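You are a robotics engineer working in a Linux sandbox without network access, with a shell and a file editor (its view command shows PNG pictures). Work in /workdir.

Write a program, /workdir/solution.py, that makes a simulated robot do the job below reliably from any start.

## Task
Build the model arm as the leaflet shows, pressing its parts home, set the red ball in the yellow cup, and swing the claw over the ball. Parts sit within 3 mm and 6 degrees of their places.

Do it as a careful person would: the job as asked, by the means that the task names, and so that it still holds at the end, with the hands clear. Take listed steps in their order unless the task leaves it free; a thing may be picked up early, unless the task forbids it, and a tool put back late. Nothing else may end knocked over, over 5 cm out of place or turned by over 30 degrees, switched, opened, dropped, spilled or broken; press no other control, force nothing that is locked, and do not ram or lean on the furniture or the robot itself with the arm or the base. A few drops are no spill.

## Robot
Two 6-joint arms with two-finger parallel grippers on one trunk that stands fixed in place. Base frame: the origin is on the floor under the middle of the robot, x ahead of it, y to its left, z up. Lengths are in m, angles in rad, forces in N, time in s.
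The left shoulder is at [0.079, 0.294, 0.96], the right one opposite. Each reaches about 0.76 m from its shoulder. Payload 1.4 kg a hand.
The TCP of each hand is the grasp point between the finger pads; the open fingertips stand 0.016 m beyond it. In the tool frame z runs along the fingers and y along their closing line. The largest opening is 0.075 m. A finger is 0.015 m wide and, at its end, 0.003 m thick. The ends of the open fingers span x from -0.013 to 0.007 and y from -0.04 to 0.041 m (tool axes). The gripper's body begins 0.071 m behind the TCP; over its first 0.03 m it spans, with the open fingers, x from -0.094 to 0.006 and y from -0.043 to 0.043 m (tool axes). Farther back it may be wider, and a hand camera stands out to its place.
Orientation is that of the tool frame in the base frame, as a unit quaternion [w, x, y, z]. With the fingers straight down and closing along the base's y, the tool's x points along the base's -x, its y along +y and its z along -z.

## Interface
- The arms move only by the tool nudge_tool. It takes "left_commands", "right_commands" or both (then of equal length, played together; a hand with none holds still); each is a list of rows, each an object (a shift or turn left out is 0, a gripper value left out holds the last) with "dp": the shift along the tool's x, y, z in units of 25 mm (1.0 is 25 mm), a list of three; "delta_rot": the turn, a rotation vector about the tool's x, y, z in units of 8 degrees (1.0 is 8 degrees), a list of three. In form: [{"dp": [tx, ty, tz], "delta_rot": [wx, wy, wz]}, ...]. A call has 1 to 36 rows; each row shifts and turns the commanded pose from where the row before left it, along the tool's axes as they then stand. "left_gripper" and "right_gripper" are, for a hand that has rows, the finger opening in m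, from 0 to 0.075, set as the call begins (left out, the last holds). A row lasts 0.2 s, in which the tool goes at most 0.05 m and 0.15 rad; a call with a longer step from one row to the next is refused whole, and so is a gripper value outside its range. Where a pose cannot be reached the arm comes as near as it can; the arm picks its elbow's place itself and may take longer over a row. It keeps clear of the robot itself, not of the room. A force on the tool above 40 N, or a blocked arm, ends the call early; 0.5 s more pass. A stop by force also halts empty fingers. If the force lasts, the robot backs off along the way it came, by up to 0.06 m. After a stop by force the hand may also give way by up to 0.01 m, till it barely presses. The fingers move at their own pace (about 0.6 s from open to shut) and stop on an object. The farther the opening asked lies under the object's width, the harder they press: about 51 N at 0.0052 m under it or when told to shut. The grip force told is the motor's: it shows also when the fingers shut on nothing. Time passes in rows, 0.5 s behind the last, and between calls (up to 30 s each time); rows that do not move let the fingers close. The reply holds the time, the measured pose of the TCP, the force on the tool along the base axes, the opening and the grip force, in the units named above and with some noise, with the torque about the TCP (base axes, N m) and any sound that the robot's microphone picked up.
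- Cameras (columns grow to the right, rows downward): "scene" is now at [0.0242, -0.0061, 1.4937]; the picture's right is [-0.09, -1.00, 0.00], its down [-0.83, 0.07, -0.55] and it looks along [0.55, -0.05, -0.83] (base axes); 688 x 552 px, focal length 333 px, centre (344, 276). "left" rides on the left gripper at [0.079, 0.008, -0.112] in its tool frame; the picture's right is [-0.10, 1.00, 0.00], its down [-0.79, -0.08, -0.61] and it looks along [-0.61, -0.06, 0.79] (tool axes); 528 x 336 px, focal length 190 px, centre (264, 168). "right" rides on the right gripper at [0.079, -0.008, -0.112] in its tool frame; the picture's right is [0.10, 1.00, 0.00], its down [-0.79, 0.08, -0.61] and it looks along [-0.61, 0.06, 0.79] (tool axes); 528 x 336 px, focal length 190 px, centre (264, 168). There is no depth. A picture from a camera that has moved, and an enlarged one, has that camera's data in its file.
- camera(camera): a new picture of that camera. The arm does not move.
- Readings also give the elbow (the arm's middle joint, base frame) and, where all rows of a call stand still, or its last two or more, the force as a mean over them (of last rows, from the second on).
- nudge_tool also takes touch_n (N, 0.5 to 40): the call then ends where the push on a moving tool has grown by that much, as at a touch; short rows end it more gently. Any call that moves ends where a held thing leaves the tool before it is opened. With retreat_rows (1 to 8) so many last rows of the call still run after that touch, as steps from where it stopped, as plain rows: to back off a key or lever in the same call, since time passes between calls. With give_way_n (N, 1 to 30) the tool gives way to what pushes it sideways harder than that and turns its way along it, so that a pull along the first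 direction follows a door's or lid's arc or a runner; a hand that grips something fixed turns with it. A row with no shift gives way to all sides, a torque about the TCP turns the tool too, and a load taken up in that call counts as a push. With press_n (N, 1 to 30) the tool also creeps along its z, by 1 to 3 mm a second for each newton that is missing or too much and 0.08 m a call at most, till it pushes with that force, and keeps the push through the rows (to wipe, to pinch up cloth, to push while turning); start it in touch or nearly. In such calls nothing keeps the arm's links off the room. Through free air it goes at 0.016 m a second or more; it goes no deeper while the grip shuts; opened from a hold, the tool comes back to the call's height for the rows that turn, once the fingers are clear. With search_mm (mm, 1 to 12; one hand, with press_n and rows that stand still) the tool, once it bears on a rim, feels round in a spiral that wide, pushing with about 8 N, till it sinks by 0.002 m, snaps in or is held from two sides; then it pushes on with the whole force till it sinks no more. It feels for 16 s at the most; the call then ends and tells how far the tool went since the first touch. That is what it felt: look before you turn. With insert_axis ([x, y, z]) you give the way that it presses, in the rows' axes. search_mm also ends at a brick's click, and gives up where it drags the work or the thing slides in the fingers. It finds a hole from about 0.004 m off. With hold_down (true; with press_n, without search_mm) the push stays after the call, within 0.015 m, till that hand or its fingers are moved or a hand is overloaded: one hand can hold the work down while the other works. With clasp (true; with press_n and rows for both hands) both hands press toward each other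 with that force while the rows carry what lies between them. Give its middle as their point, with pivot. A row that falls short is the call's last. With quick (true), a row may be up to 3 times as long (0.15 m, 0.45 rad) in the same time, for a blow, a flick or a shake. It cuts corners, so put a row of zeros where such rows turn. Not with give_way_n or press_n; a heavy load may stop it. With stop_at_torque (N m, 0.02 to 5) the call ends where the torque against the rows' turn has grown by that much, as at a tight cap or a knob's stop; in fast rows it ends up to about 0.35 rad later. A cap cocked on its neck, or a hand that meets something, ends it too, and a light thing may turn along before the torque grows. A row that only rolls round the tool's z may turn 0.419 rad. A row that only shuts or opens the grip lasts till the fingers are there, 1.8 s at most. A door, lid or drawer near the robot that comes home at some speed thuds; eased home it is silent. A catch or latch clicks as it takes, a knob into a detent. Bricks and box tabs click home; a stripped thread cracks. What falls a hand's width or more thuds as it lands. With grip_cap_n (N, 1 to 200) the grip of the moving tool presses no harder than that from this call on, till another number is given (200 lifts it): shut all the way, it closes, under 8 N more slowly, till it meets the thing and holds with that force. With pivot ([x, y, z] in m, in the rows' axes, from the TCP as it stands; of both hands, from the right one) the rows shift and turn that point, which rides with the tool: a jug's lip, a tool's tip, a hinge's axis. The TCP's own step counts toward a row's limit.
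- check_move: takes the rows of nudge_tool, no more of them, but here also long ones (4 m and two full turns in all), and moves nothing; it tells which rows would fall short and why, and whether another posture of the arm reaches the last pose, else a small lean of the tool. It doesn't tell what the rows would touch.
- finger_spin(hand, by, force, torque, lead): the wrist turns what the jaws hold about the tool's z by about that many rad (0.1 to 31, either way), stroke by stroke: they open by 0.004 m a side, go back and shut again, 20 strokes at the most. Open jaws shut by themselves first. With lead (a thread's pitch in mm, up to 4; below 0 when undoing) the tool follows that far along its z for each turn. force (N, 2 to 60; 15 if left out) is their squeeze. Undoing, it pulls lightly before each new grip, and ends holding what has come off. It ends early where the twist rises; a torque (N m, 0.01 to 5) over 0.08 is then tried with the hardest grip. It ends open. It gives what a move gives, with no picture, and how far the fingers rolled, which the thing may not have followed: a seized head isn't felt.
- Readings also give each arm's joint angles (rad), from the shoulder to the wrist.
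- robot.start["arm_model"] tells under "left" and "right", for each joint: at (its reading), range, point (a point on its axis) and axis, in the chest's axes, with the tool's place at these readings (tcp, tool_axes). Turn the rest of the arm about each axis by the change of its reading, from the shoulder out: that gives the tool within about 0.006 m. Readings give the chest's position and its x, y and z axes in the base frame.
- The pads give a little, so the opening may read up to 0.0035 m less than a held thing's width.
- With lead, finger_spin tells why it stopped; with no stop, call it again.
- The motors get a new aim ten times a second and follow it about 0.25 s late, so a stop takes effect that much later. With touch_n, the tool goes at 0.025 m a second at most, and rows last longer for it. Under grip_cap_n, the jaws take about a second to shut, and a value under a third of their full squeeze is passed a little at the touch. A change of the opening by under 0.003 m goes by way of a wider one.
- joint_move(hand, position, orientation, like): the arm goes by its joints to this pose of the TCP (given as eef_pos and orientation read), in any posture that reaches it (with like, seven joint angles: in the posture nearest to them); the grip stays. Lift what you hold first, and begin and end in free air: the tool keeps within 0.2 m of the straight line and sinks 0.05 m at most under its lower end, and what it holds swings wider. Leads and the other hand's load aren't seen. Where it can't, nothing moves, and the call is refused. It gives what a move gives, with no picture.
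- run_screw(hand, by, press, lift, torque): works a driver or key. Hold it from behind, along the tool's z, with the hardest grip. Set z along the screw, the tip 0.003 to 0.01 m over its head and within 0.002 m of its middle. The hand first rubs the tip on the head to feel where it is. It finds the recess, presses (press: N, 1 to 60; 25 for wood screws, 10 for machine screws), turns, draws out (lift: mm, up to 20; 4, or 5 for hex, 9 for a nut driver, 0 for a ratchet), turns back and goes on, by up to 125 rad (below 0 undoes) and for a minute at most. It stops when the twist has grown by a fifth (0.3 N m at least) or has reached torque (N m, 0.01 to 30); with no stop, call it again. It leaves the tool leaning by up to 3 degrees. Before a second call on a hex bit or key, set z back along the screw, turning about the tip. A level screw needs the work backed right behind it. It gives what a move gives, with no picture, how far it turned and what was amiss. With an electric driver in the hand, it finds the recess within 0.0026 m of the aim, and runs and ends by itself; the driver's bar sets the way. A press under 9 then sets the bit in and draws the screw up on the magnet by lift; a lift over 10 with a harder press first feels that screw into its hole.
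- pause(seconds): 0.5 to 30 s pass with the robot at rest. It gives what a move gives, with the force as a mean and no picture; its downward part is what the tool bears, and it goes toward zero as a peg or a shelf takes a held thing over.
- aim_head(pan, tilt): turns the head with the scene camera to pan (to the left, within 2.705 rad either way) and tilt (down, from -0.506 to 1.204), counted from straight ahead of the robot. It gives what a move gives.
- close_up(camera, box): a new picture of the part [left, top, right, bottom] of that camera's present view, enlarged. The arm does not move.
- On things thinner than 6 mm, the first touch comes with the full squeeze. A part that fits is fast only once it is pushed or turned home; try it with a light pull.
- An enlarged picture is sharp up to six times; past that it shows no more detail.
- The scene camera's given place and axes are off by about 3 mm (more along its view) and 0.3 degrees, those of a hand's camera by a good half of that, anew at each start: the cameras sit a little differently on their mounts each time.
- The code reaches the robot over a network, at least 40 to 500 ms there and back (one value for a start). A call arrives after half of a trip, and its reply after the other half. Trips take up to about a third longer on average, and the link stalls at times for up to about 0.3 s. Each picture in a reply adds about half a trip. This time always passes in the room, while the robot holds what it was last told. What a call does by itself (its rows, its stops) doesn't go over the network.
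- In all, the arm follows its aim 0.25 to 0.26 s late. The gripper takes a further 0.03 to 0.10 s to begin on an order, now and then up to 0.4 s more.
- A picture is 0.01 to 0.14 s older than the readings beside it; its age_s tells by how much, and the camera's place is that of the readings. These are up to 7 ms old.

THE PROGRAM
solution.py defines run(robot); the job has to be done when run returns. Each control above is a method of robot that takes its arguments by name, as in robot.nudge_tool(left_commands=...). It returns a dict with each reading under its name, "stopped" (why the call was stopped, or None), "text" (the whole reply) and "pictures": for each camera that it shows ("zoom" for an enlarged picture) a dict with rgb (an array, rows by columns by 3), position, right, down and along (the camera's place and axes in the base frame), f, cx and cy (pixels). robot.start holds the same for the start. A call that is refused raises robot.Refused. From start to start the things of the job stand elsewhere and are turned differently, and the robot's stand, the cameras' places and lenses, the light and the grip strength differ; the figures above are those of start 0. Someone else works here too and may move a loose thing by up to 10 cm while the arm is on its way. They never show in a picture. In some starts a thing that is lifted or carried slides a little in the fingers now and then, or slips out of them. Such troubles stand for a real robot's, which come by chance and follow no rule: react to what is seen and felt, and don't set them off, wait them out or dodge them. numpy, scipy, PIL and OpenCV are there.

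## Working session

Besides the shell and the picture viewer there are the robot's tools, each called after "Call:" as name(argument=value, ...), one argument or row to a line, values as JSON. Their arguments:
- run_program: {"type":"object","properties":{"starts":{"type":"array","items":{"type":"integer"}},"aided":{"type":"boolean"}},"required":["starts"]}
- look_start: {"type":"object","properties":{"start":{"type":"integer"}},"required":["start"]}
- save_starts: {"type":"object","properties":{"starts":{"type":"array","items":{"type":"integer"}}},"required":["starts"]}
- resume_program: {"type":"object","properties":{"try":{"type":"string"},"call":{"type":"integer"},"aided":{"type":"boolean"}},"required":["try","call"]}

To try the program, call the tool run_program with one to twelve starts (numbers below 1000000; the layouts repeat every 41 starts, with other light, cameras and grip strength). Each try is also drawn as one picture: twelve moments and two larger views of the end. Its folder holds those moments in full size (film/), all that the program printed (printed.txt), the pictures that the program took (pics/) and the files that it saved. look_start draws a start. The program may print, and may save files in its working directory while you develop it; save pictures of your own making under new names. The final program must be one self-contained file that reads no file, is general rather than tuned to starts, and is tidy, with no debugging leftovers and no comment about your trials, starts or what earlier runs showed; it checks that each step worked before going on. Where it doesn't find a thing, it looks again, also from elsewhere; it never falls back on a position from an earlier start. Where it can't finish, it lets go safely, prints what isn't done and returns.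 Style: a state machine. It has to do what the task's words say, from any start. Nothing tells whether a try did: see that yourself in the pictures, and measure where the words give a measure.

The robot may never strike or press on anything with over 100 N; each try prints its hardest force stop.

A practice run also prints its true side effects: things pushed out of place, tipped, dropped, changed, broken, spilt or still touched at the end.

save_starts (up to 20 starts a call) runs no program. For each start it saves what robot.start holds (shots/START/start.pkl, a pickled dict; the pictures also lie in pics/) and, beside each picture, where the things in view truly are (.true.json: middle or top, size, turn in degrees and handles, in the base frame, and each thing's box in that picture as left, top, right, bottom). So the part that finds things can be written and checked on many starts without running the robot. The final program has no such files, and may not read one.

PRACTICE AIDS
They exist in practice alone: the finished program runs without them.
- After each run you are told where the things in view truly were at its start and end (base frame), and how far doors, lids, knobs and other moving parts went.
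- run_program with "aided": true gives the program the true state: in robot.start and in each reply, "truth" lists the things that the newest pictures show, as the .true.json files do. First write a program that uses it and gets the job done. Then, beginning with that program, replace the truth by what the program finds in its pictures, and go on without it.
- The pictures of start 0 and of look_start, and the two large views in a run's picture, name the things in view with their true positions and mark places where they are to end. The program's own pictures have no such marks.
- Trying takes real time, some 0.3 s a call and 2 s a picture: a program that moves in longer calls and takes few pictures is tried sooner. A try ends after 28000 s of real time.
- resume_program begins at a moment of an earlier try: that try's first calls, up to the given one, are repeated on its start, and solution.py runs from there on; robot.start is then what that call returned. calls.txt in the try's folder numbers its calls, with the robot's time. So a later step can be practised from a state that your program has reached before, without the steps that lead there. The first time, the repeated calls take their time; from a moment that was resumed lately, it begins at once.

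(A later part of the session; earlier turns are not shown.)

```bash
cd /workdir && cat src/f_arm.py src/g_world.py
```

```text
# ---------------------------------------------------------------------------------------------
# One arm: soft joints with friction, whose true angles differ from their readings
# ---------------------------------------------------------------------------------------------

class Trouble(Exception):
    """A step did not go as expected; the text says what was seen or felt."""


class Arm:
    """The error of the readings is tracked by a Kalman filter that pictures from the hand correct.

    Its state: a lasting and a passing error of each joint, and the shift of the whole arm.
    """

    STIFFNESS = np.array([80, 80, 80, 10, 10, 10.0])
    FRICTION = np.array([11, 33, 17.5, 23, 20, 15]) * 1e-3
    FLEX = np.array([0, 0.03, 0.03, 0.06, 0.12, 0.09])
    PLAY = np.array([0.003, 0, 0, 0, 0, 0])
    LASTING_ERROR = np.array([0.8, 1.0, 1.0, 2.0, 2.0, 2.0]) * DEG
    PASSING_ERROR = np.array([0.25, 0.35, 0.45, 0.9, 0.9, 0.9]) * DEG
    JITTER = np.array([1.0, 1.0, 1.0, 2.5, 2.5, 2.5]) * 1e-3

    def __init__(self, robot, hand):
        self.robot, self.hand = robot, hand
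        self.chain = Chain(robot.start, hand)
        self.error = np.zeros(15)
        self.forget()
        self.sag = np.array([0, -7, 0, 0, 0, 0]) * 1e-3
        self.band = self.FRICTION.copy()
        self.aim = self.read = self.chain.solve(self.told(robot.start))[0]
        self.take(robot.start)
        self.camera = View(robot.start["pictures"][hand])
        self.mount = inverse(self.told(robot.start)) @ self.camera.T
        self.load, self.grip = None, None

    def forget(self):
        self.doubt = np.diag(np.r_[self.LASTING_ERROR, self.PASSING_ERROR, [4 * MM] * 3] ** 2)

    def told(self, reply):
        w, *axis = reply[self.hand + "_orientation"]
        return pose(reply[self.hand + "_eef_pos"], rot(unit(np.array(axis, float)) * 2 * np.arctan2(norm(axis), w)))

    def take(self, reply):
        self.reply, self.opening = reply, reply[self.hand + "_width"]
        self.note(self.told(reply))

    def note(self, T):
        """Note the pose that the motors tell. The passing error fades with the way gone."""
        self.motors = self.chain.solve(shifted(T, self.chain.shift))[0]
        strain = self.aim - self.motors
        read = self.motors - self.FLEX * strain - self.PLAY * np.tanh(strain / 0.002)
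        way = norm(read - self.read)
        keep = np.repeat([1.0, np.exp(-way), 1.0], [6, 6, 3])
        fresh = (1 - np.exp(-2 * way)) * self.PASSING_ERROR ** 2 + min(way / 0.02, 1) * self.JITTER ** 2
        self.error = keep * self.error
        self.doubt = keep[:, None] * self.doubt * keep + np.diag(np.r_[np.zeros(6), fresh, np.zeros(3)])
        self.read = read

    @property
    def offset(self):
        return self.error[:6] + self.error[6:12]

    @property
    def q(self):
        return self.read + self.offset

    @property
    def T(self):
        return self.chain.forward(self.q)

    @property
    def held(self):
        return self.load.at(self.T @ self.grip)

    def bodies(self, q, opening):
        """The gripper and the forearm, as obstacles for the other arm."""
        return gripper(self.chain.forward(q), opening) + [Body("limb", LIMB, pose(at)) for at in self.chain.spine(q)]

    def sensitivity(self, point):
        return np.c_[np.tile(self.chain.jacobian(self.q, point), 2), np.eye(6, 3)]

    def scatter(self, point):
        """Covariance of the hand's pose, as a twist about point."""
        slope = self.sensitivity(point)
        return slope @ self.doubt @ slope.T + np.linalg.inv(spread(0.2, 0.05))

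    def correct(self, seen, point, covariance):
        """Take in that the hand was seen at a pose, with that covariance about point."""
        scatter = self.scatter(point)
        gain = self.doubt @ self.sensitivity(point).T @ np.linalg.inv(scatter)
        self.doubt = self.doubt - gain @ (scatter - covariance) @ gain.T
        for _ in range(2):
            move = seen @ inverse(self.T)
            self.error = self.error + gain @ np.r_[apply(move, point) - point, rotvec(move[:3, :3])]
            self.chain.shift = self.error[12:]

    def picture(self, box):
        view = View(self.robot.close_up(camera=self.hand, box=box.tolist())["pictures"]["zoom"])
        mount = inverse(self.told(self.reply)) @ view.T
        if norm(gap(self.mount, mount) * (1, 1, 1, 0.15, 0.15, 0.15)) < 1 * MM:
            self.mount = between(self.mount, mount, 0.2)
        self.note(view.T @ inverse(self.mount))
        view.T = self.T @ self.mount
        return view

    def send(self, aims, opening=None, **options):
        """Play the poses of these joint aims, one row each."""
        rows, last = [], self.chain.forward(self.aim)
        for aim in aims:
            start, end = last, self.chain.forward(aim)
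            step = gap(start, end)
            count = int(max(norm(step[:3]) / 0.045, norm(step[3:]) / 0.14)) + 1
            for share in np.arange(1, count + 1) / count:
                here = between(start, end, share)
                local = inverse(last) @ here
                rows.append({"dp": (local[:3, 3] / 0.025).tolist(),
                             "delta_rot": (rotvec(local[:3, :3]) / (8 * DEG)).tolist()})
                last = here
        if opening is not None:
            options[self.hand + "_gripper"] = float(np.clip(opening, 0, 0.075))
        self.aim = aims[-1]
        for first in range(0, len(rows), 36):
            self.take(self.robot.nudge_tool(**{self.hand + "_commands": rows[first:first + 36]}, **options))
            if self.reply["stopped"]:
                self.aim = self.motors
                break
        return self.reply["stopped"]

    def bounded(self, aim):
        """The aim, drawn back to where the arm can follow it."""
        aim = np.clip(aim, self.chain.limits[:, 0] + 0.01, self.chain.limits[:, 1] - 0.01)
        aim[2] = max(aim[2], 0.42)
        return aim

    def follow(self, path, opening=None, push=None):
        """Go through true joint angles, leading each joint by its friction. push: torques to add."""
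        begin = last = self.read
        side = np.clip((self.aim - self.read - self.sag) / self.band, -1, 1)
        run, aims = np.zeros(6), []
        for goal in np.array(path) - self.offset:
            move = np.where(np.abs(goal - last) < 1e-9, 0, goal - last)
            run = np.where(run * move > 0, run + move, move)
            side = np.where(move == 0, 0, np.clip(side + move / 0.0005, -1, 1))
            aims.append(self.bounded(goal + self.sag + self.band * side + (0 if push is None else push / self.STIFFNESS)))
            last = goal
        stopped = self.send(aims + aims[-1:], opening)
        if stopped:
            raise Trouble(f"the {self.hand} arm was stopped: {stopped}")
        if push is None:
            self.learn(side, run, (self.read - begin) * side)

    def learn(self, side, run, gone):
        """Learn from a free move how far each joint trails its aim."""
        lag = np.clip(self.aim - self.read - self.sag - self.band * side, -0.02, 0.02)
        slid = (np.abs(gone) > 0.0015) & (np.abs(run) > 0.0015)
        stuck = (np.abs(gone) <= 0.0015) & (np.abs(run) > 0.001) & np.array([1, 0, 0, 1, 1, 1], bool)
        change = (np.abs(side) == 1) * (slid * 0.8 * lag + stuck * side * np.clip(np.abs(lag), 0.002, 0.006))
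        self.sag = np.clip(self.sag + 0.65 * change, -0.05, 0.05)
        self.band = np.clip(self.band + 0.35 * change * side, 0.5 * self.FRICTION, 1.8 * self.FRICTION)

    def line(self, goal, speed=0.012, start=None):
        """Joint angles along the straight line to a pose."""
        start = self.T if start is None else start
        step = gap(start, goal)
        count = int(max(norm(step[:3]) / speed, norm(step[3:]) / (6 * speed))) + 1
        path, room = self.chain.solve(np.array([between(start, goal, (i + 1) / count) for i in range(count)]))
        if room.min() < -0.08:
            raise Trouble(f"the {self.hand} arm cannot reach that far")
        return path

    def go(self, goal, speed=0.012, opening=None):
        self.follow(self.line(goal, speed), opening)

    def miss(self, q, goal, local):
        """What is wanting at these joint angles: at a point that rides with the tool, and in turn."""
        T = self.chain.forward(q)
        return np.r_[apply(goal, local) - apply(T, local), gap(T, goal)[3:]]

    def least_move(self, q, goal, local, within, shoulder_free=False):
        """Shoulder and elbow move in jerks, so small errors are left to the other joints."""
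        miss = self.miss(q, goal, local) / within
        slope = self.chain.jacobian(q, apply(goal, local)) / within[:, None]
        best = None
        for shoulder, elbow in itertools.product((shoulder_free, True), (False, True)):
            used = np.array([True, shoulder, elbow, True, True, True])
            move = np.zeros(6)
            move[used] = np.linalg.solve(slope[:, used].T @ slope[:, used] + 100 * np.eye(used.sum()),
                                         slope[:, used].T @ miss)
            jerks = np.array([0, shoulder and not shoulder_free, elbow, 0, 0, 0]) * 0.008
            cost = ((miss - slope @ move) ** 2).sum() + 0.05 * ((slope * jerks) ** 2).sum()
            if best is None or cost < best[0]:
                best = (cost, move)
        return np.where(np.abs(best[1]) < 0.0005, 0, best[1])

    def trim(self, goal, within, tries=3):
        """Bring the tool to a pose by small moves."""
        for _ in range(tries):
            if (np.abs(self.miss(self.q, goal, np.zeros(3))) < within).all():
                return
            self.follow([self.q + self.least_move(self.q, goal, np.zeros(3), within)])

    def dropped(self, q, local, height):
        """The joint angles at which the shoulder alone has brought a point of the tool to a height."""
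        q = q.copy()
        for _ in range(2):
            point = apply(self.chain.forward(q), local)
            q[1] += (height - point[2]) / self.chain.jacobian(q, point)[2, 1]
        return q

    def line_up(self, goal, local, within, tries=4):
        """Hover so that the shoulder alone will lower the tool onto a pose. Tells if no move was needed."""
        height = apply(goal, local)[2]
        for attempt in range(tries):
            landed = self.dropped(self.q, local, height)
            if (np.abs(self.miss(landed, goal, local)) < within).all() and apply(self.T, local)[2] < height + 9 * MM:
                return attempt == 0
            hover = landed + self.least_move(landed, goal, local, within * (1, 1, 0.05, 1, 1, 1), True)
            hover[1] = self.q[1]
            if not 2.5 * MM < apply(self.chain.forward(hover), local)[2] - height < 8.5 * MM:
                hover = self.dropped(hover, local, height + 5.5 * MM)
            self.follow([hover])
        return False

    def press(self, goal, point, force):
        """Lean toward a pose, with a downward force on a point."""
        self.follow([self.chain.solve(goal)[0]], push=self.chain.jacobian(self.q, point)[:3].T @ (-force * EZ))

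    def relax(self, opening=None, rows=1):
        """Aim at where the arm is, so that it bears on nothing."""
        self.send([self.bounded(self.read + self.sag)] * rows, opening)

    def jump(self, q):
        """Go by the joints through free air, which also tells exactly what the arm is aiming at."""
        T = shifted(self.chain.forward(q), -self.chain.shift)
        turn = rotvec(T[:3, :3])
        orientation = np.r_[np.cos(norm(turn) / 2), unit(turn) * np.sin(norm(turn) / 2)]
        reply = self.robot.joint_move(hand=self.hand, position=T[:3, 3].tolist(), orientation=orientation.tolist())
        self.aim = np.array(q, float)
        self.take(reply)
# ---------------------------------------------------------------------------------------------
# What is known of the desk
# ---------------------------------------------------------------------------------------------

class World:
    """The desk's height, the things that lie loose on it, and the model as far as it is built."""

    def __init__(self):
        self.floor = 0.74
        self.loose, self.carried, self.clutter = [], [], []
        self.model = {}

    def missing(self):
        """The kinds of the things that are not accounted for, large ones first."""
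        names = ["leaflet", "board"] + [step.kind for step in STEPS]
        for body in self.loose + self.carried + list(self.model.values())[2:]:
            names.remove(body.name)
        return sorted(names, key=list(KINDS).index)

    def bodies(self, without=None):
        return [body for body in self.loose + list(self.model.values()) if body is not without]

    def scene(self, without=None, extra=()):
        return Scene(self.bodies(without) + self.clutter + list(extra), self.floor)

    def tower(self):
        """The turntable and all that turns with it."""
        names = ["turntable"]
        for step in STEPS:
            if step.parent in names and step.name in self.model:
                names.append(step.name)
        return [self.model[name] for name in names]

    def swing(self):
        """The angle from the cup to the claw, about the turntable's axis."""
        return yaw_of(inverse(self.model["base"].T) @ self.model["turntable"].T)

    def turn_tower(self, motion):
        for body in self.tower():
            body.T = motion @ body.T

    def move_model(self, motion):
        for body in self.model.values():
            body.T = motion @ body.T

    def seat(self, step):
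        return self.model[step.parent].T @ step.seat

    def to_do(self):
        return [step for step in STEPS if step.name not in self.model]

    def imagined(self, steps=(), swing=None):
        """A copy of the world with more parts on the model, or with the claw swung elsewhere."""
        world = copy.copy(self)
        world.model = {name: body.at(body.T) for name, body in self.model.items()}
        for step in steps:
            world.model[step.name] = Body(step.kind, KINDS[step.kind].shape, world.seat(step))
        if swing is not None:
            world.turn_tower(twist(np.r_[0, 0, 0, EZ * (swing - self.swing())], self.model["turntable"].T[:3, 3]))
        return world
```

```bash
cd /workdir && cat src/h_survey.py src/i_plan.py
```

```text
# ---------------------------------------------------------------------------------------------
# Finding things on the desk
# ---------------------------------------------------------------------------------------------

PLAINER = {"ball": 0.2, "cup": 0.12, "board": 0.15, "leaflet": 0.12}
PLATES = {"board": (np.array([0.195, 0.1]), 0.0), "base": (np.array([0.15, 0.08]), 14 * MM)}


def level_view(views, floor, region, pixel=0.5 * MM):
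    """Pictures from one eye, redrawn as one that looks straight down on a region (x0, x1, y0, y1)."""
    eye = views[0].eye
    size = (int((region[3] - region[2]) / pixel), int((region[1] - region[0]) / pixel))
    level = View({"rgb": np.zeros((*size[::-1], 3)), "position": eye, "right": -EY, "down": -EX, "along": -EZ,
                  "f": (eye[2] - floor) / pixel,
                  "cx": (region[3] - eye[1]) / pixel, "cy": (region[1] - eye[0]) / pixel})
    for view in views:
        lenses = [np.array([[v.f, 0, v.centre[0]], [0, v.f, v.centre[1]], [0, 0, 1]]) for v in (level, view)]
        warp = lenses[0] @ level.T[:3, :3].T @ view.T[:3, :3] @ np.linalg.inv(lenses[1])
        covered = cv2.warpPerspective(np.ones(view.rgb.shape[:2], np.uint8), warp, size, flags=cv2.INTER_NEAREST) > 0
        level.rgb[covered] = cv2.warpPerspective(view.rgb, warp, size, flags=cv2.INTER_CUBIC,
                                                 borderMode=cv2.BORDER_REPLICATE)[covered]
    return level


def template(kind, rest, eye):
    """Edge samples of a resting shape that show from about the direction of eye."""
    bearing = int(np.rint(np.arctan2(eye[1], eye[0]) / (20 * DEG))) % 18
    slope = int(np.rint(np.arctan2(norm(eye[:2]), eye[2]) / (20 * DEG)))
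    key = (rest.tobytes(), bearing, slope)
    if key not in kind.outlines:
        turn = rot(EZ * bearing * 20 * DEG) @ rot(EY * slope * 20 * DEG)
        view = View({"rgb": np.zeros((1, 1, 3)), "position": 0.9 * turn[:, 2], "right": turn[:, 1],
                     "down": turn[:, 0], "along": -turn[:, 2], "f": 1500, "cx": 0, "cy": 0})
        outline = Outline(view, [Body("", kind.shape, rest)], most=300, clip=False)
        total = np.cumsum(np.minimum(outline.weight, 0.5) - 0.22)
        some = np.searchsorted(total, (np.arange(90) + 0.5) / 90 * total[-1])
        kind.outlines[key] = (outline.points[some], outline.out[some], polarity_of(outline)[some])
    return kind.outlines[key]


def mirrored(body):
    """The body turned by half a turn where it lies."""
    return body.at(twist(np.r_[0, 0, 0, np.pi * EZ], body.middle) @ body.T)


class Finder:
    """Looks for things of the kit in a level view of a region."""

    SHRINK = 3

    def __init__(self, views, world, region):
        self.world, self.region, self.tried = world, np.array(region), {}
        self.view = level_view(views, world.floor, self.region + (-0.05, 0.1, -0.08, 0.06))
        self.maps = EdgeMaps(self.view, self.SHRINK)
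        self.gain = log_colour(np.median(self.view.rgb[::9, ::9].reshape(-1, 3), axis=0)) - log_colour(DESK_COLOUR)

    def places(self, kind, rest):
        """Likely poses of a shape that rests in one way on the desk, with their scores."""
        view, shape, floor = self.view, kind.shape, self.world.floor
        pool = int(shape.radius / 0.06) + 1
        cell = pool * self.SHRINK * (view.eye[2] - floor) / view.f
        yaws = 1 if len(kind.turns) > 1 and rest[2, 2] ** 2 > 0.9 else int(2.2 * shape.radius / cell)
        turns = [rot(EZ * 2 * np.pi * i / yaws) for i in range(yaws)]
        if kind is KINDS["leaflet"]:
            turns = [turn for turn in turns if turn[0, 1] > 0.75]
        heights = apply(rest, shape.edges[:, :3])[:, 2] if len(shape.edges) else np.array([0.9, 1.1]) * shape.ball
        level = heights.mean()
        radius = int(np.clip(0.7 * (view.eye[2] - floor) / heights.std(), 10, 60))
        windows, stride, found = self.maps.windows(pool, radius), 2 * radius * cell, []
        for x, y in itertools.product(*(np.linspace(low, high, 2 * int((high - low) / stride) + 3)[1::2]
                                        for low, high in self.region.reshape(2, 2))):
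            foot, scores = np.array([x, y, floor]), []
            for turn in turns:
                points, out, polarity = template(kind, rest, (view.eye - foot) @ turn)
                points = points @ turn.T + foot
                pixels = view.project(points)
                normals = view.project(points + 1e-4 * out @ turn.T) - pixels
                scores.append(self.maps.scores(windows, pool, pixels, normals, polarity))
            best = np.max(scores, axis=0)
            for row, column in zip(*np.nonzero((best == cv2.dilate(best, np.ones((7, 7)))) & (best > 0.15))):
                pixel = view.project(foot + level * EZ) + (np.array([column, row]) - radius) * self.SHRINK * pool
                turn = turns[np.argmax([score[row, column] for score in scores])]
                found.append((best[row, column], pose(view.on_plane(pixel, floor + level) - level * EZ, turn) @ rest))
        return found

    def raised(self, body):
        """The body moved along the line of sight onto the board or the base, if it is seen on one."""
        sight = self.view.eye - body.middle
        for other, (half, top) in ((other, PLATES[other.name]) for other in self.world.bodies()
                                   if other.name in PLATES and body.name not in PLATES):
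            lift = sight * (other.T[2, 3] + top - self.world.floor) / sight[2]
            if (np.abs(apply(inverse(other.T), body.middle + lift)[:2]) < half).all():
                return body.at(shifted(body.T, lift))
        return body

    def settle(self, body, others, rise=0.3):
        """Fit a body to the picture, letting it lean if that matches clearly better. Gives its score too."""
        big = body.shape.radius > 0.15
        reaches = (24, 16, 12, 9, 6, 4, 3) if body.shape.radius > 0.1 else (14, 9, 6, 4, 3)
        fit = Fit([self.view], [body], others, body.middle, spread((6, 6, rise), (0.1, 0.1, 6)), reaches)
        if 0.15 < fit.match < 0.8 and not big and len(KINDS[body.name].turns) == 1:
            leaning = Fit([self.view], [body], others, body.middle, spread((6, 6, 3), (8, 8, 8)),
                          (14, 12, 9, 6, 4, 3), fit.step)
            fit = leaning if leaning.match > fit.match + 0.1 else fit
        body = body.at(fit.motion @ body.T)
        return fit.match * likeness(self.view, body, others, self.gain) ** 0.5 + PLAINER.get(body.name, 0), body

    def search(self, name, rests, rise=0.3):
        """The body of a kind that matches best among those not yet known, with its score."""
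        kind, known = KINDS[name], self.world.bodies()
        blocks = [other for other in known if other.name not in PLATES]
        scene = Scene(blocks)
        for rest in rests:
            if (name, rest.tobytes()) not in self.tried:
                self.tried[name, rest.tobytes()] = self.places(kind, rest)
        places = sorted(itertools.chain(*(self.tried[name, rest.tobytes()] for rest in rests)), key=lambda p: -p[0])
        middles = np.array([apply(T, kind.shape.middle) for _, T in places]).reshape(-1, 3)
        hiding = self.view.cast(blocks + self.world.clutter, self.view.project(middles))[0]
        shows = hiding > np.linalg.norm(middles - self.view.eye, axis=1) - 0.02
        rough, wanted = [], 6 if len(rests) == 1 else 14
        for score, T in itertools.islice(itertools.compress(places, shows), 40 * wanted):
            body = self.raised(Body(name, kind.shape, T))
            if all(np.abs((T - other) * (0.03, 0.03, 0.03, 1)).max() > 7 * MM for _, other, _ in rough):
                free = name in PLATES or scene.leaves_room(body, 5 * MM)
                rough.append((score * likeness(self.view, body, known, self.gain) ** 0.5 if free else 0, T, body))
            if sum(entry[0] > 0.08 for entry in rough) > 3 * wanted:
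                break
        starts = [body for score, _, body in sorted(rough, key=lambda entry: -entry[0])[:wanted] if score > 0]
        if name == "jaw":
            starts = [Body(name, kind.shape, other.T @ seat) for other in known if other.name == "board"
                      for seat in STAND_SEATS] + starts
        best = (0.0, None)
        for body in starts:
            ways = [body, mirrored(body)] if name in ("base", "board", "controller") else [body]
            for score, found in (self.settle(way, known, rise) for way in ways):
                if score > best[0] and (name in PLATES or scene.leaves_room(found, 3 * MM)):
                    best = (score, found)
            if best[0] > 0.66:
                break
        return best

    def find(self, name, usual):
        """A body of a kind: clearly in its usual way of resting, or else in any."""
        rests = KINDS[name].rests
        score, body = self.search(name, rests[:1] if usual else rests)
        return self.named(body) if score > (0.55 if usual else 0.43) else None

    def named(self, body):
        """A motor is told from the others, and its ends apart, by the colour of its hub."""
        if body.name not in ("orange", "blue", "green"):
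            return body
        known = self.world.bodies()
        taken = [other.name for other in known] + [load.name for load in self.world.carried]
        names = [name for name in (("orange",) if body.name == "orange" else ("blue", "green")) if name not in taken]
        ways = [self.settle(Body(name, KINDS[name].shape, T), known)[1]
                for name in names for T in (body.T, mirrored(body).T)]
        return max(ways, key=lambda way: hub_evidence(self.view, way, known))

    def find_model(self):
        """Place the base with all that is on it, and read how the turntable stands."""
        world = self.world
        fixed = [body for body in world.model.values() if body not in world.tower()] if world.model else []
        fit = fixed and Fit([self.view], fixed, world.loose + world.tower(), fixed[0].middle,
                            spread((5, 5, 0.1), (0.05, 0.05, 3)), (14, 9, 6, 4, 3))
        if fit and fit.matches[0] > 0.55:
            world.move_model(fit.motion)
        else:
            model, world.model = world.model, {}
            score, base = self.search("base", KINDS["base"].rests, 0.3 if model else 10)
            world.model = model
            if score < 0.35:
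                raise Trouble("the base is not to be seen")
            if model:
                world.move_model(base.T @ inverse(model["base"].T))
            else:
                world.floor = base.T[2, 3]
                world.model = {"base": base,
                               "turntable": Body("turntable", KINDS["turntable"].shape, base.T @ TURNTABLE_AXIS)}
        tower, axis = world.tower(), world.model["turntable"].T[:3, 3]
        others = [body for body in world.bodies() if body not in tower]
        best, now = None, world.swing()
        for angle in [0] + sorted(np.arange(-45, 56, 10) - now / DEG, key=abs):
            fit = Fit([self.view], tower, others, axis, spread(0.05, (0.02, 0.02, 20)), (14, 9, 6, 4, 3, 3),
                      np.r_[0, 0, 0, EZ * angle * DEG])
            best = fit if best is None or fit.match > best.match else best
            if best.match > 0.8:
                break
        world.turn_tower(best.motion)

    def find_clutter(self):
        """Large dark things that are not of the kit, as blocks to keep clear of."""
        view, world, step = self.view, self.world, 6
        small = cv2.blur(view.rgb, (step, step))[::step, ::step]
        light = (log_colour(small) - log_colour(DESK_COLOUR) - self.gain).max(2)
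        dark = cv2.morphologyEx(((light < -0.6) & small.any(2)).astype(np.uint8), cv2.MORPH_OPEN, np.ones((4, 4)))
        rows, columns = np.nonzero(dark)
        known = view.cast(world.bodies(), np.c_[columns, rows] * float(step))[2] >= 0
        dark[rows[known], columns[known]] = 0
        dark = cv2.morphologyEx(cv2.morphologyEx(dark, cv2.MORPH_OPEN, np.ones((4, 4))), cv2.MORPH_CLOSE, np.ones((5, 5)))
        parts = Scene([body for body in world.loose if KINDS[body.name].holds])
        world.clutter = []
        for contour in cv2.findContours(dark, cv2.RETR_EXTERNAL, cv2.CHAIN_APPROX_SIMPLE)[0]:
            if cv2.contourArea(contour) > 200:
                outline = cv2.approxPolyDP(cv2.convexHull(contour), 1, True)[:, 0] * step
                foot, shape = view.on_plane(outline, world.floor), Shape()
                shape.hull(np.r_[foot, foot + 0.035 * EZ] / MM, "black")
                block = Body("clutter", shape.done(), np.eye(4))
                if parts.clearance(block) > -5 * MM:
                    world.clutter.append(block)

    def survey(self):
        """Check all that is known against the picture, and search for what is missing. Gives its names."""
        world = self.world
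        world.clutter = []
        self.find_model()
        for body in list(world.loose):
            if self.view.inside(self.view.project(body.middle), 40):
                score, found = self.settle(body, world.bodies(body))
                if score > 0.38 or body.name == "leaflet":
                    body.T = found.T
                else:
                    world.loose.remove(body)
        for usual in (True, False):
            for name in world.missing():
                found = self.find(name if name in world.missing() else "blue", usual)
                world.loose += [found] if found else []
            self.find_clutter()
        return world.missing()
# ---------------------------------------------------------------------------------------------
# Planning: clearance, grasps and ways through the air
# ---------------------------------------------------------------------------------------------

class Scene:
    """Obstacles above a floor, kept as one table of planes."""

    FAR = 0.04

    def __init__(self, bodies, floor=-np.inf):
        self.floor, self.planes, spheres = floor, [], []
        for body in bodies:
            for solid in body.shape.solids:
                normals = solid["normals"] @ body.T[:3, :3].T
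                self.planes.append(np.c_[normals, solid["offsets"] + normals @ body.T[:3, 3]])
                spheres.append([*apply(body.T, solid["middle"]), solid["radius"]])
        self.spheres = np.array(spheres).reshape(-1, 4)
        self.skin = np.concatenate([np.c_[skin(body), body.shape.skin[:, 3]] for body in bodies] + [np.zeros((0, 4))])

    def distance(self, points, radii=0.0):
        """Least distance of some small spheres from the obstacles."""
        middle = points.mean(0)
        span = np.linalg.norm(points - middle, axis=1).max() + np.max(radii) + self.FAR
        near = np.flatnonzero(np.linalg.norm(self.spheres[:, :3] - middle, axis=1) < self.spheres[:, 3] + span)
        least = min(self.FAR, (points[:, 2] - radii).min() - self.floor)
        if len(near):
            planes = np.concatenate([self.planes[i] for i in near])
            firsts = np.cumsum([0] + [len(self.planes[i]) for i in near[:-1]])
            heights = np.maximum.reduceat(planes[:, :3] @ points.T - planes[:, 3:], firsts)
            least = min(least, (heights - radii).min())
        return least

    def clearance(self, body):
        least = self.distance(skin(body), body.shape.skin[:, 3])
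        near = self.skin[((self.skin[:, :3] - body.middle) ** 2).sum(1) < (body.shape.radius + 0.03) ** 2]
        if len(near):
            least = min(least, (body.shape.distance(apply(inverse(body.T), near[:, :3])) - near[:, 3]).min())
        return least

    def leaves_room(self, body, slack):
        cores = apply(body.T, [solid["middle"] for solid in body.shape.solids])
        return self.distance(cores) > 0 and self.clearance(body) > -slack

    def hand_clearance(self, T, opening):
        """Clearance of a gripper, with more allowed for the parts far from its fingertips."""
        return min(self.clearance(body) - allowance
                   for body, allowance in zip(gripper(T, opening), (0, 0, 4 * MM, 6 * MM)))

    def arm_clearance(self, chain, q):
        return self.distance(chain.spine(q), LIMB.ball)


def backed(T, distance):
    """The tool drawn back along its fingers."""
    T = T.copy()
    T[..., :3, 3] -= distance * T[..., :3, 2]
    return T


def raised(T, height):
    T = T.copy()
    T[..., 2, 3] += height
    return T


def outer(T, share=1.0):
    """The pose from which a grasp is approached."""
    return raised(backed(T, share * 0.03), share * 0.02)


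def reach_cost(chain, poses, rise=12 * MM, least=0.06):
    """Cost of working at each pose, by the room that the joints have left there and above."""
    q, room = chain.solve(np.array([poses, raised(poses, rise), outer(poses)]))
    room = room.min(0)
    cost = 3 * np.maximum(1 - room / 0.3, 0) ** 2 + 0.1 * np.abs(q[0, ..., 5]) + 1.5 * (1 + poses[..., 2, 2]) ** 2
    return np.where(room > least, cost, np.inf)


def squeeze_cost(clearance, least=1 * MM):
    return np.inf if clearance < least else 4 * max(1 - clearance / (7 * MM), 0) ** 2


class Hold:
    """A grasp of a part that is at a pose, with what it costs an arm there."""

    LEANS = (0, -12, 12)

    def __init__(self, arm, grasp, part, cost, lean=0, gape=None):
        self.arm, self.grasp, self.part, self.cost, self.lean, self.gape = arm, grasp, part, cost, lean, gape

    @staticmethod
    def tool(part, grasp, lean=0):
        """A tool that leans sideways squares the part to its pads as it shuts."""
        return part @ grasp @ pose(turn=rot(EX * lean * DEG))

    @property
    def T(self):
        return self.tool(self.part, self.grasp.T, self.lean)

    def check(self, scene, itself, gaps):
        """Add the cost of passing the obstacles, for the best of the gaps beside the part."""
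        T, best = raised(self.T, 2.5 * MM), np.inf
        least = -1.5 * MM if self.grasp.taken else 1 * MM
        for spare, price in gaps:
            if price >= best:
                break
            gape, cost = min(self.grasp.width + 2 * spare, 0.075), 0.0
            for share in (0, 0.4, 1.0):
                if price + cost < best:
                    cost = max(cost, squeeze_cost(scene.hand_clearance(outer(T, share), gape), least))
            if price + cost < best and itself.hand_clearance(self.T, gape) > least:
                best, self.gape = price + cost, gape
        if best < np.inf and scene.arm_clearance(self.arm.chain, self.arm.chain.solve(self.T)[0]) < least:
            best = np.inf
        self.cost += best


PICK_GAPS = [(9 * MM, 0.0), (5 * MM, 0.8)]
DROP_GAPS = [(9 * MM, 0.0), (5 * MM, 0.4), (3 * MM, 1.0)]
PASSING_GAPS = (6 * MM, 9 * MM)


def best_hold(arm, grasp, kind, T, scene, picking, rise=12 * MM):
    """The best way to have a part at T in a grasp, or None."""
    ways = [(T @ turn, lean) for turn in kind.turns
            for lean in (Hold.LEANS if picking and len(kind.turns) == 1 else (0,))]
    poses = np.array([Hold.tool(part, grasp.T, lean) for part, lean in ways])
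    costs = reach_cost(arm.chain, poses, rise, 0.02 if grasp.taken else 0.06) + [abs(lean) / 8 for _, lean in ways]
    costs[poses[:, 2, 2] > -0.4] = np.inf
    best = None
    for index in np.argsort(costs):
        if costs[index] >= (best.cost - 0.2 if best else np.inf):
            break
        hold = Hold(arm, grasp, ways[index][0], costs[index], ways[index][1])
        hold.check(scene, Scene([Body("", kind.shape, hold.part)]), PICK_GAPS if picking else DROP_GAPS)
        if hold.cost < (best.cost if best else np.inf):
            best = hold
    return best


def eased(corners, stride=0.085):
    """Joint angles along a chain of straight legs, with a gentle start and end."""
    corners = np.array(corners)
    lengths = np.abs(np.diff(corners, axis=0) * (1, 1, 1, 0.7, 0.7, 0.65)).max(1) + 1e-9
    marks = np.r_[0, np.cumsum(lengths)]
    count = int(marks[-1] / stride) + 3
    pace = np.minimum(np.minimum(np.arange(count), np.arange(count)[::-1]) + 1, 3.0)
    stops = np.cumsum(pace) / pace.sum() * marks[-1]
    return np.array([np.interp(stops, marks, corners[:, joint]) for joint in range(6)]).T


def way(arm, goal, scene):
    """A path of joint angles to the goal on which the arm and its load keep clear of the scene."""
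    def clearance(q):
        T = arm.chain.forward(q)
        least = min(scene.hand_clearance(T, arm.opening), scene.arm_clearance(arm.chain, q))
        return min(least, scene.clearance(arm.load.at(T @ arm.grip))) if arm.load else least

    def lifted(q, by):
        return np.clip(q + by, arm.chain.limits[:, 0] + 0.08, arm.chain.limits[:, 1] - 0.08)

    lifts = np.array([(0, 0, 0, 0, 0, 0), (0, -0.12, 0, 0.06, 0, 0), (0, -0.28, 0.08, 0.1, 0, 0),
                      (0, -0.5, 0.22, 0.15, 0, 0), (0, -0.8, 0.45, 0.15, 0, 0)])
    ends = np.array([arm.q, goal])
    at_ends = np.array([clearance(q) for q in ends]) - 1 * MM
    best = (-np.inf, None)
    for first, second in sorted(itertools.product(range(len(lifts)), repeat=2), key=sum):
        corners = [arm.q, lifted(arm.q, lifts[first]), lifted(goal, lifts[second]), goal]
        samples, worst = eased(corners, 0.05), np.inf
        for q in samples[np.argsort(np.arange(len(samples)) % 5)]:
            wanted = min(0.025, *(at_ends + 0.05 * np.linalg.norm(ends - q, axis=1)))
            worst = min(worst, clearance(q) - wanted)
            if worst <= best[0]:
                break
        if worst > best[0]:
            best = (worst, corners)
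        if worst >= 0:
            break
    if best[0] < -0.02:
        raise Trouble(f"there is no free way for the {arm.hand} arm")
    return eased(best[1])
```

```bash
cd /workdir && cat src/j_skills.py
```

```text
# ---------------------------------------------------------------------------------------------
# What a hand can do
# ---------------------------------------------------------------------------------------------

PARKED = np.array([-1.02, 0.31, 1.51, 1.33, 1.57, -1.02])
ROUGH = np.r_[1.5 * MM, 1.5 * MM, 1.5 * MM, 2.5 * DEG, 2.5 * DEG, 2.5 * DEG]
FINE = np.r_[0.5 * MM, 0.5 * MM, 2.0 * MM, 1.5 * DEG, 1.5 * DEG, 0.8 * DEG]
FEELERS = np.array([(0, 0, 0), (0, 0, 0), (1, 0, 0), (-1, 0, 0), (0, 1, 0), (0, -1, 0)]) * 1.5 * MM


def locate(view, bodies, others, centre, scatter):
    """The fit of bodies whose place in a picture is uncertain by scatter."""
    lever, prior = centre - view.eye, np.linalg.inv(scatter)
    fit = Fit([view], bodies, others, centre, prior, (12, 7, 4, 3))
    if fit.match < 0.7:
        blur = 3.5 * np.sqrt(np.linalg.eigvalsh(scatter[:3, :3])[-1]) / norm(lever)
        turn = search_turn(view, bodies, others, np.clip(blur, 2.5 * DEG, 9 * DEG))
        second = Fit([view], bodies, others, centre, prior, (20, 12, 7, 4, 3), np.r_[np.cross(turn, lever), turn])
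        fit = second if second.match > fit.match + 0.02 else fit
    return fit


def around(point, radius):
    return point + radius * np.array([EX, -EX, EY, -EY])


class Hand(Arm):
    """An arm that sees and handles the things of a world."""

    def __init__(self, robot, hand, world):
        super().__init__(robot, hand)
        self.world, self.partner = world, None
        self.parked, self.gape, self.grasp, self.load_match = False, 0.075, None, 1.0

    def other_arm(self):
        other = self.partner
        return [] if other.parked else other.bodies(other.q, other.opening) + ([other.held] if other.load else [])

    def blinds(self):
        """What of the robot can hide things from this hand's camera."""
        return gripper(self.T, self.opening)[:3] + [body for body in self.other_arm() if body.name not in KINDS]

    def travel(self, goal, opening=None):
        self.parked = False
        q = self.chain.solve(goal)[0] if goal.ndim == 2 else goal
        self.follow(way(self, q, self.world.scene(extra=self.other_arm())), opening)

    def park(self):
        if not self.parked:
            self.travel(PARKED)
            self.jump(PARKED)
            self.parked = True

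    def first_free(self, poses, opening):
        """The first of some poses that is within reach and clear of things, or else the last."""
        scene = self.world.scene()
        return next((T for T in poses if self.chain.solve(T)[1] > 0.04 and scene.hand_clearance(T, opening) > 8 * MM),
                    poses[-1])

    def look(self, points, margin):
        """A picture from the hand, enlarged to show the points."""
        camera, middle = self.camera, points.mean(0)
        camera.T = self.T @ self.mount
        pixels = np.clip(camera.project(points), 0, camera.size)
        margin += 2 * np.sqrt(np.trace(self.scatter(middle)[:3, :3]))
        margin *= camera.f / norm(middle - camera.eye)
        size = np.clip(((np.ptp(pixels, axis=0) + 2 * margin) / camera.size).max(), 1 / 3, 0.85) * camera.size
        corner = np.clip((pixels.min(0) + pixels.max(0) - size) / 2, 0, camera.size - size)
        return self.picture(np.r_[corner, corner + size])

    def find_self(self, view, bodies, centre):
        """Correct where the hand is taken to be, by known bodies in its picture."""
        bodies = [body for body in bodies if body.name != "leaflet"]
        others = [body for body in self.world.bodies() if body not in bodies] + ([self.held] if self.load else [])
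        scatter = self.scatter(centre)
        fit = locate(view, bodies, others + self.blinds(), centre, scatter)
        surprise = fit.step @ np.linalg.solve(scatter + np.linalg.inv(spread(2, 1)), fit.step)
        if fit.match < 0.3 or surprise > 30:
            self.forget()
            raise Trouble(f"the {self.hand} camera does not show things where they were seen")
        self.correct(inverse(fit.motion) @ self.T, centre, np.linalg.inv(fit.information))
        view.T = self.T @ self.mount

    def find_part(self, part):
        """Look at a loose part and its surroundings, and correct its pose."""
        view = self.look(skin(part), 30 * MM)
        self.find_self(view, self.world.bodies(), part.middle)
        fit = locate(view, [part], self.blinds() + self.world.bodies(part), part.middle,
                     np.linalg.inv(spread((3, 3, 1), (1.5, 1.5, 4))))
        if fit.match < 0.3 or norm(fit.step[:3]) > 10 * MM:
            raise Trouble(f"the {part.name} is not where it was seen")
        part.T = fit.motion @ part.T

    def find_load(self, view):
        """Correct how the load lies in the fingers, where it may have slid or turned."""
        T, others = self.T, self.blinds() + self.world.bodies()

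        def fitted(prior, start):
            return Fit([view], [self.held], others, T[:3, 3], spread(*prior, T[:3, :3]), (12, 7, 4, 3),
                       np.r_[T[:3, :3] @ start[:3] * MM, T[:3, :3] @ start[3:] * DEG])

        fit = fitted(((2.5, 1.5, 2.5), (2, 4, 2)), np.zeros(6))
        if fit.match < min(0.6, self.load_match - 0.1):
            for x, z, turn in sorted(itertools.product((0, -5, 5), (0, 5, 10), (0, -8, 8, -18, 18, -30, 30)), key=norm):
                other = fitted(((8, 1.5, 8), (2, 20, 2)), np.array([x, 0, z, 0, turn, 0]))
                fit = other if other.match > fit.match + 0.05 else fit
                if fit.match > min(0.7, self.load_match - 0.05):
                    break
        self.grip, self.load_match = inverse(T) @ fit.motion @ T @ self.grip, fit.match
        if fit.match < 0.25:
            raise Trouble(f"the {self.load.name} does not show in the {self.hand} hand")

    def look_at_load(self, place=None):
        """A picture of the load near the fingers, and of a place; the grip is corrected by it."""
        points = skin(self.held)
        points = np.r_[points[np.linalg.norm(points - self.T[:3, 3], axis=1) < 0.075], around(self.T[:3, 3], 0.02)]
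        view = self.look(points if place is None else np.r_[points, around(place, 0.035)], 15 * MM)
        self.find_load(view)
        return view

    def find_model(self, view, centre):
        """Correct the hand's pose and the turntable's angle by a picture of the model."""
        world = self.world
        tower, axis = world.tower(), world.model["turntable"].T[:3, 3]
        self.find_self(view, [body for body in world.model.values() if body not in tower[1:]], centre)
        others = [body for body in world.bodies() if body not in tower] + ([self.held] if self.load else [])
        fit = Fit([view], tower, others + self.blinds(), axis, spread(0.01, (0.01, 0.01, 3)), (24, 12, 7, 4, 3))
        if fit.match > 0.3:
            world.turn_tower(fit.motion)

    def find_seat(self, step):
        """Look at the load over its seat, and give the pose of that seat."""
        world = self.world
        seat, parent = world.seat(step), world.model[step.parent]
        view = self.look_at_load(seat[:3, 3])
        self.find_model(view, seat[:3, 3])
        if parent in world.tower():
            fit = Fit([view], [parent], self.blinds() + [self.held] + world.bodies(parent), seat[:3, 3],
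                      spread(1.5, (0.5, 0.5, 0.7)), (12, 7, 4, 3))
            if fit.match < 0.3:
                raise Trouble(f"the {step.parent} does not show where it was")
            seat = fit.motion @ world.seat(step)
        if len(KINDS[step.kind].turns) > 1:
            seat = seat @ flat_pose(0, 0, 0, yaw_of(inverse(seat) @ self.held.T))
        return seat

    def shut_on(self, part, grasp):
        self.send([self.aim], 0.0)
        if not -6 * MM < self.opening - grasp.width < 4 * MM:
            raise Trouble(f"the {self.hand} fingers shut to {self.opening / MM:.0f} mm on the {part.name}")
        self.load, self.grasp, self.grip, self.load_match = part, grasp, inverse(grasp.T), 1.0

    def has_lost_load(self):
        return self.load is not None and self.opening < self.grasp.width - 7 * MM

    def let_go(self, gape):
        self.relax(rows=2)
        self.send([self.aim], gape)
        self.load, self.gape = None, gape

    def pick(self, part, hold):
        tool = inverse(part.T) @ hold.T
        self.gape = hold.gape
        self.travel(self.first_free([outer(hold.T, share) for share in (2.2, 1.6, 1.0)], hold.gape), hold.gape)
        self.find_part(part)
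        for share, within in ((0.6, ROUGH * (1.3, 1.3, 3, 1, 1, 1)), (0.0, ROUGH)):
            self.go(outer(part.T @ tool, share), 0.008 + 0.012 * share)
            self.find_part(part)
            self.trim(outer(part.T @ tool, share), within)
        self.shut_on(part, hold.grasp)
        self.world.loose.remove(part)
        self.world.carried.append(part)
        up = raised(self.T, 12 * MM)
        above = self.first_free([raised(up, 0.03), raised(up, 0.015), outer(up, 0.6)], self.opening)
        self.follow(np.r_[self.line(up, 0.004), self.line(above, 0.012, up)])
        self.look_at_load()

    def hover(self, T, least):
        """Carry the load to above a pose of the tool."""
        self.travel(self.first_free([raised(T, least + more) for more in (0.03, 0.018, 0.008, 0)], self.opening))

    def lay_down(self, hold):
        part, place = self.load, hold.part[:3, 3]
        self.hover(hold.T, 12 * MM)
        for height in (7 * MM, 0.0):
            self.find_self(self.look_at_load(place), self.world.bodies(), place)
            self.go(raised(hold.part @ inverse(self.grip), height), 0.006)
            self.trim(raised(hold.part @ inverse(self.grip), height), ROUGH * (2, 2, 1, 1, 1, 2), 2)
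        self.press(raised(self.T, -1.5 * MM), place, 1.5)
        part.T = shifted(hold.part, (self.held.T[:3, 3] - place) * (1, 1, 0))
        self.let_go(hold.gape)
        self.world.carried.remove(part)
        self.world.loose.append(part)
        self.go(outer(self.T))
        self.find_part(part)

    def take_over(self, give, take):
        """Take the load out of the other hand."""
        giver = self.partner
        giver.travel(give.T)
        giver.look_at_load()
        part, self.gape = giver.held, take.gape
        self.travel(backed(part.T @ take.grasp.T, 0.06), take.gape)
        scatter = self.scatter(part.middle) + giver.scatter(part.middle) + np.linalg.inv(spread(2, 1))
        for back in (0.025, 0.0, 0.0):
            view = self.look(skin(part), 20 * MM + 2 * np.sqrt(scatter[0, 0]))
            fit = locate(view, [part], self.blinds(), part.middle, scatter)
            if fit.match < 0.3:
                raise Trouble(f"the {part.name} does not show in the other hand")
            part.T, scatter = fit.motion @ part.T, np.linalg.inv(spread(2.5, 1.5))
            goal = backed(part.T @ take.grasp.T, back)
            if norm(gap(self.T, goal)[:3]) > 6 * MM:
                self.go(goal, 0.008)
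            self.trim(goal, ROUGH, 2)
        self.shut_on(giver.load, take.grasp)
        giver.let_go(give.gape)
        giver.go(backed(giver.T, 0.05), 0.008)
        giver.park()
        self.look_at_load()

    def align(self, step, feeler):
        """Hover with the holes of the load over their pegs; gives the pose of the seat."""
        within = FINE * (1, 1, 1, 1, 1, 8 if len(KINDS[step.kind].turns) > 1 else 1)
        for _ in range(5):
            seat = shifted(self.find_seat(step), feeler)
            goal, local = raised(seat, step.travel) @ inverse(self.grip), self.grip[:3, 3]
            far = self.held.T[2, 3] > seat[2, 3] + step.travel + 10 * MM or norm(gap(self.T, goal)[3:]) > 6 * DEG
            if far:
                self.go(self.chain.forward(self.dropped(self.chain.solve(goal)[0], local,
                                                        seat[2, 3] + step.travel + 6 * MM)), 0.008)
            elif self.line_up(goal, local, within):
                break
        return seat

    def push_home(self, step, seat):
        """Lower the load onto its pegs and press until it snaps in or goes no further. Tells if it snapped."""
        def height():
            return self.held.T[2, 3] - seat[2, 3]

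        self.follow([self.dropped(self.q, self.grip[:3, 3], seat[2, 3] + step.travel - 3 * MM)])
        force = 0.0
        while force <= step.force and "snap" not in self.reply["text"]:
            before = height()
            self.press(raised(seat, max(before - 5 * MM, 0)) @ inverse(self.grip), seat[:3, 3], force)
            if before - height() < 1.5 * MM:
                force += 2.0
                if force > 4 and height() > step.travel - 3.5 * MM:
                    break
        return "snap" in self.reply["text"]

    def fit_part(self, step, hold):
        """Press the load home on its seat, feeling round it if it stands on its pegs."""
        self.hover(hold.T, step.travel + 12 * MM)
        for feeler in FEELERS:
            seat = self.align(step, feeler)
            if self.push_home(step, seat):
                break
            seat = self.find_seat(step)
            if norm(gap(seat, self.held.T)[:3]) < step.slack:
                break
            self.go(raised(self.T, seat[2, 3] + step.travel + 6 * MM - self.held.T[2, 3]), 0.005)
        else:
            raise Trouble(f"the {step.name} does not go home")
        part = self.load
        self.let_go(hold.gape)
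        self.world.carried.remove(part)
        part.T = self.world.seat(step)
        self.world.model[step.name] = part
        self.go(outer(self.T), 0.008)

    def inspect(self, step):
        """How far a part that has been let go is seen from its seat."""
        part = self.world.model[step.name]
        view = self.look(skin(part)[np.linalg.norm(skin(part) - self.T[:3, 3], axis=1) < 0.15], 25 * MM)
        self.find_model(view, part.middle)
        others = self.blinds() + self.world.bodies(part)
        fit = max((Fit([view], [part], others, part.T[:3, 3], spread(3, 3), (12, 7, 4, 3), np.r_[0, 0, lift, 0, 0, 0])
                   for lift in (0, 5 * MM, 10 * MM)), key=lambda fit: fit.match)
        return norm(fit.step[:3]) if fit.match > 0.3 else np.inf

    def push_boom(self, hold, end):
        """Straddle the boom with open fingers and push it round to an angle."""
        world, boom = self.world, self.world.model["boom"]

        def straddling(angle, aside=0.0):
            return world.imagined(swing=angle).model["boom"].T @ pose(EY * aside) @ hold.grasp.T

        def check():
            view = self.look(around(apply(boom.T, (0.1, 0, 0)), 0.07), 20 * MM)
            self.find_model(view, self.T[:3, 3])
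            self.find_self(view, list(world.model.values()), self.T[:3, 3])

        self.gape, play = hold.gape, (hold.gape - hold.grasp.width) / 2
        self.travel(self.first_free([outer(hold.T, share) for share in (1.6, 1.0)], hold.gape), hold.gape)
        for share in (0.5, 0.0):
            check()
            self.go(outer(straddling(world.swing()), share), 0.008)
        lead, side = -2 * MM, 0
        for _ in range(16):
            check()
            now = world.swing()
            if abs(end - now) < SWING_SLACK:
                break
            lead = lead + 0.1 * abs(end - now) if side == np.sign(end - now) and abs(end - now) < 3 * DEG else -2 * MM
            side = np.sign(end - now)
            goal = now + np.clip(end - now, -14 * DEG, 14 * DEG)
            poses = [straddling(angle, side * (play + min(lead, 6 * MM)))
                     for angle in np.linspace(now, goal, int(abs(goal - now) / (2 * DEG)) + 2)]
            self.follow(self.chain.solve(np.array(poses))[0])
            world.turn_tower(world.imagined(swing=goal).model["boom"].T @ inverse(boom.T))
        self.go(straddling(world.swing()), 0.004)
        self.go(outer(straddling(world.swing())), 0.008)

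    def withdraw(self):
        """Get clear of whatever the hand was at."""
        if self.has_lost_load():
            self.world.carried.remove(self.load)
            self.load = None
        if self.parked:
            return
        if not self.load:
            self.send([self.bounded(self.read + self.sag)] * 4, max(self.gape, self.opening))
        ways = [raised(self.T, 0.035), raised(self.T, 0.015)] if self.load else [outer(self.T), backed(self.T, 0.03)]
        for T in ways:
            if self.chain.solve(T)[1] > -0.05:
                return self.go(T, 0.008)
```

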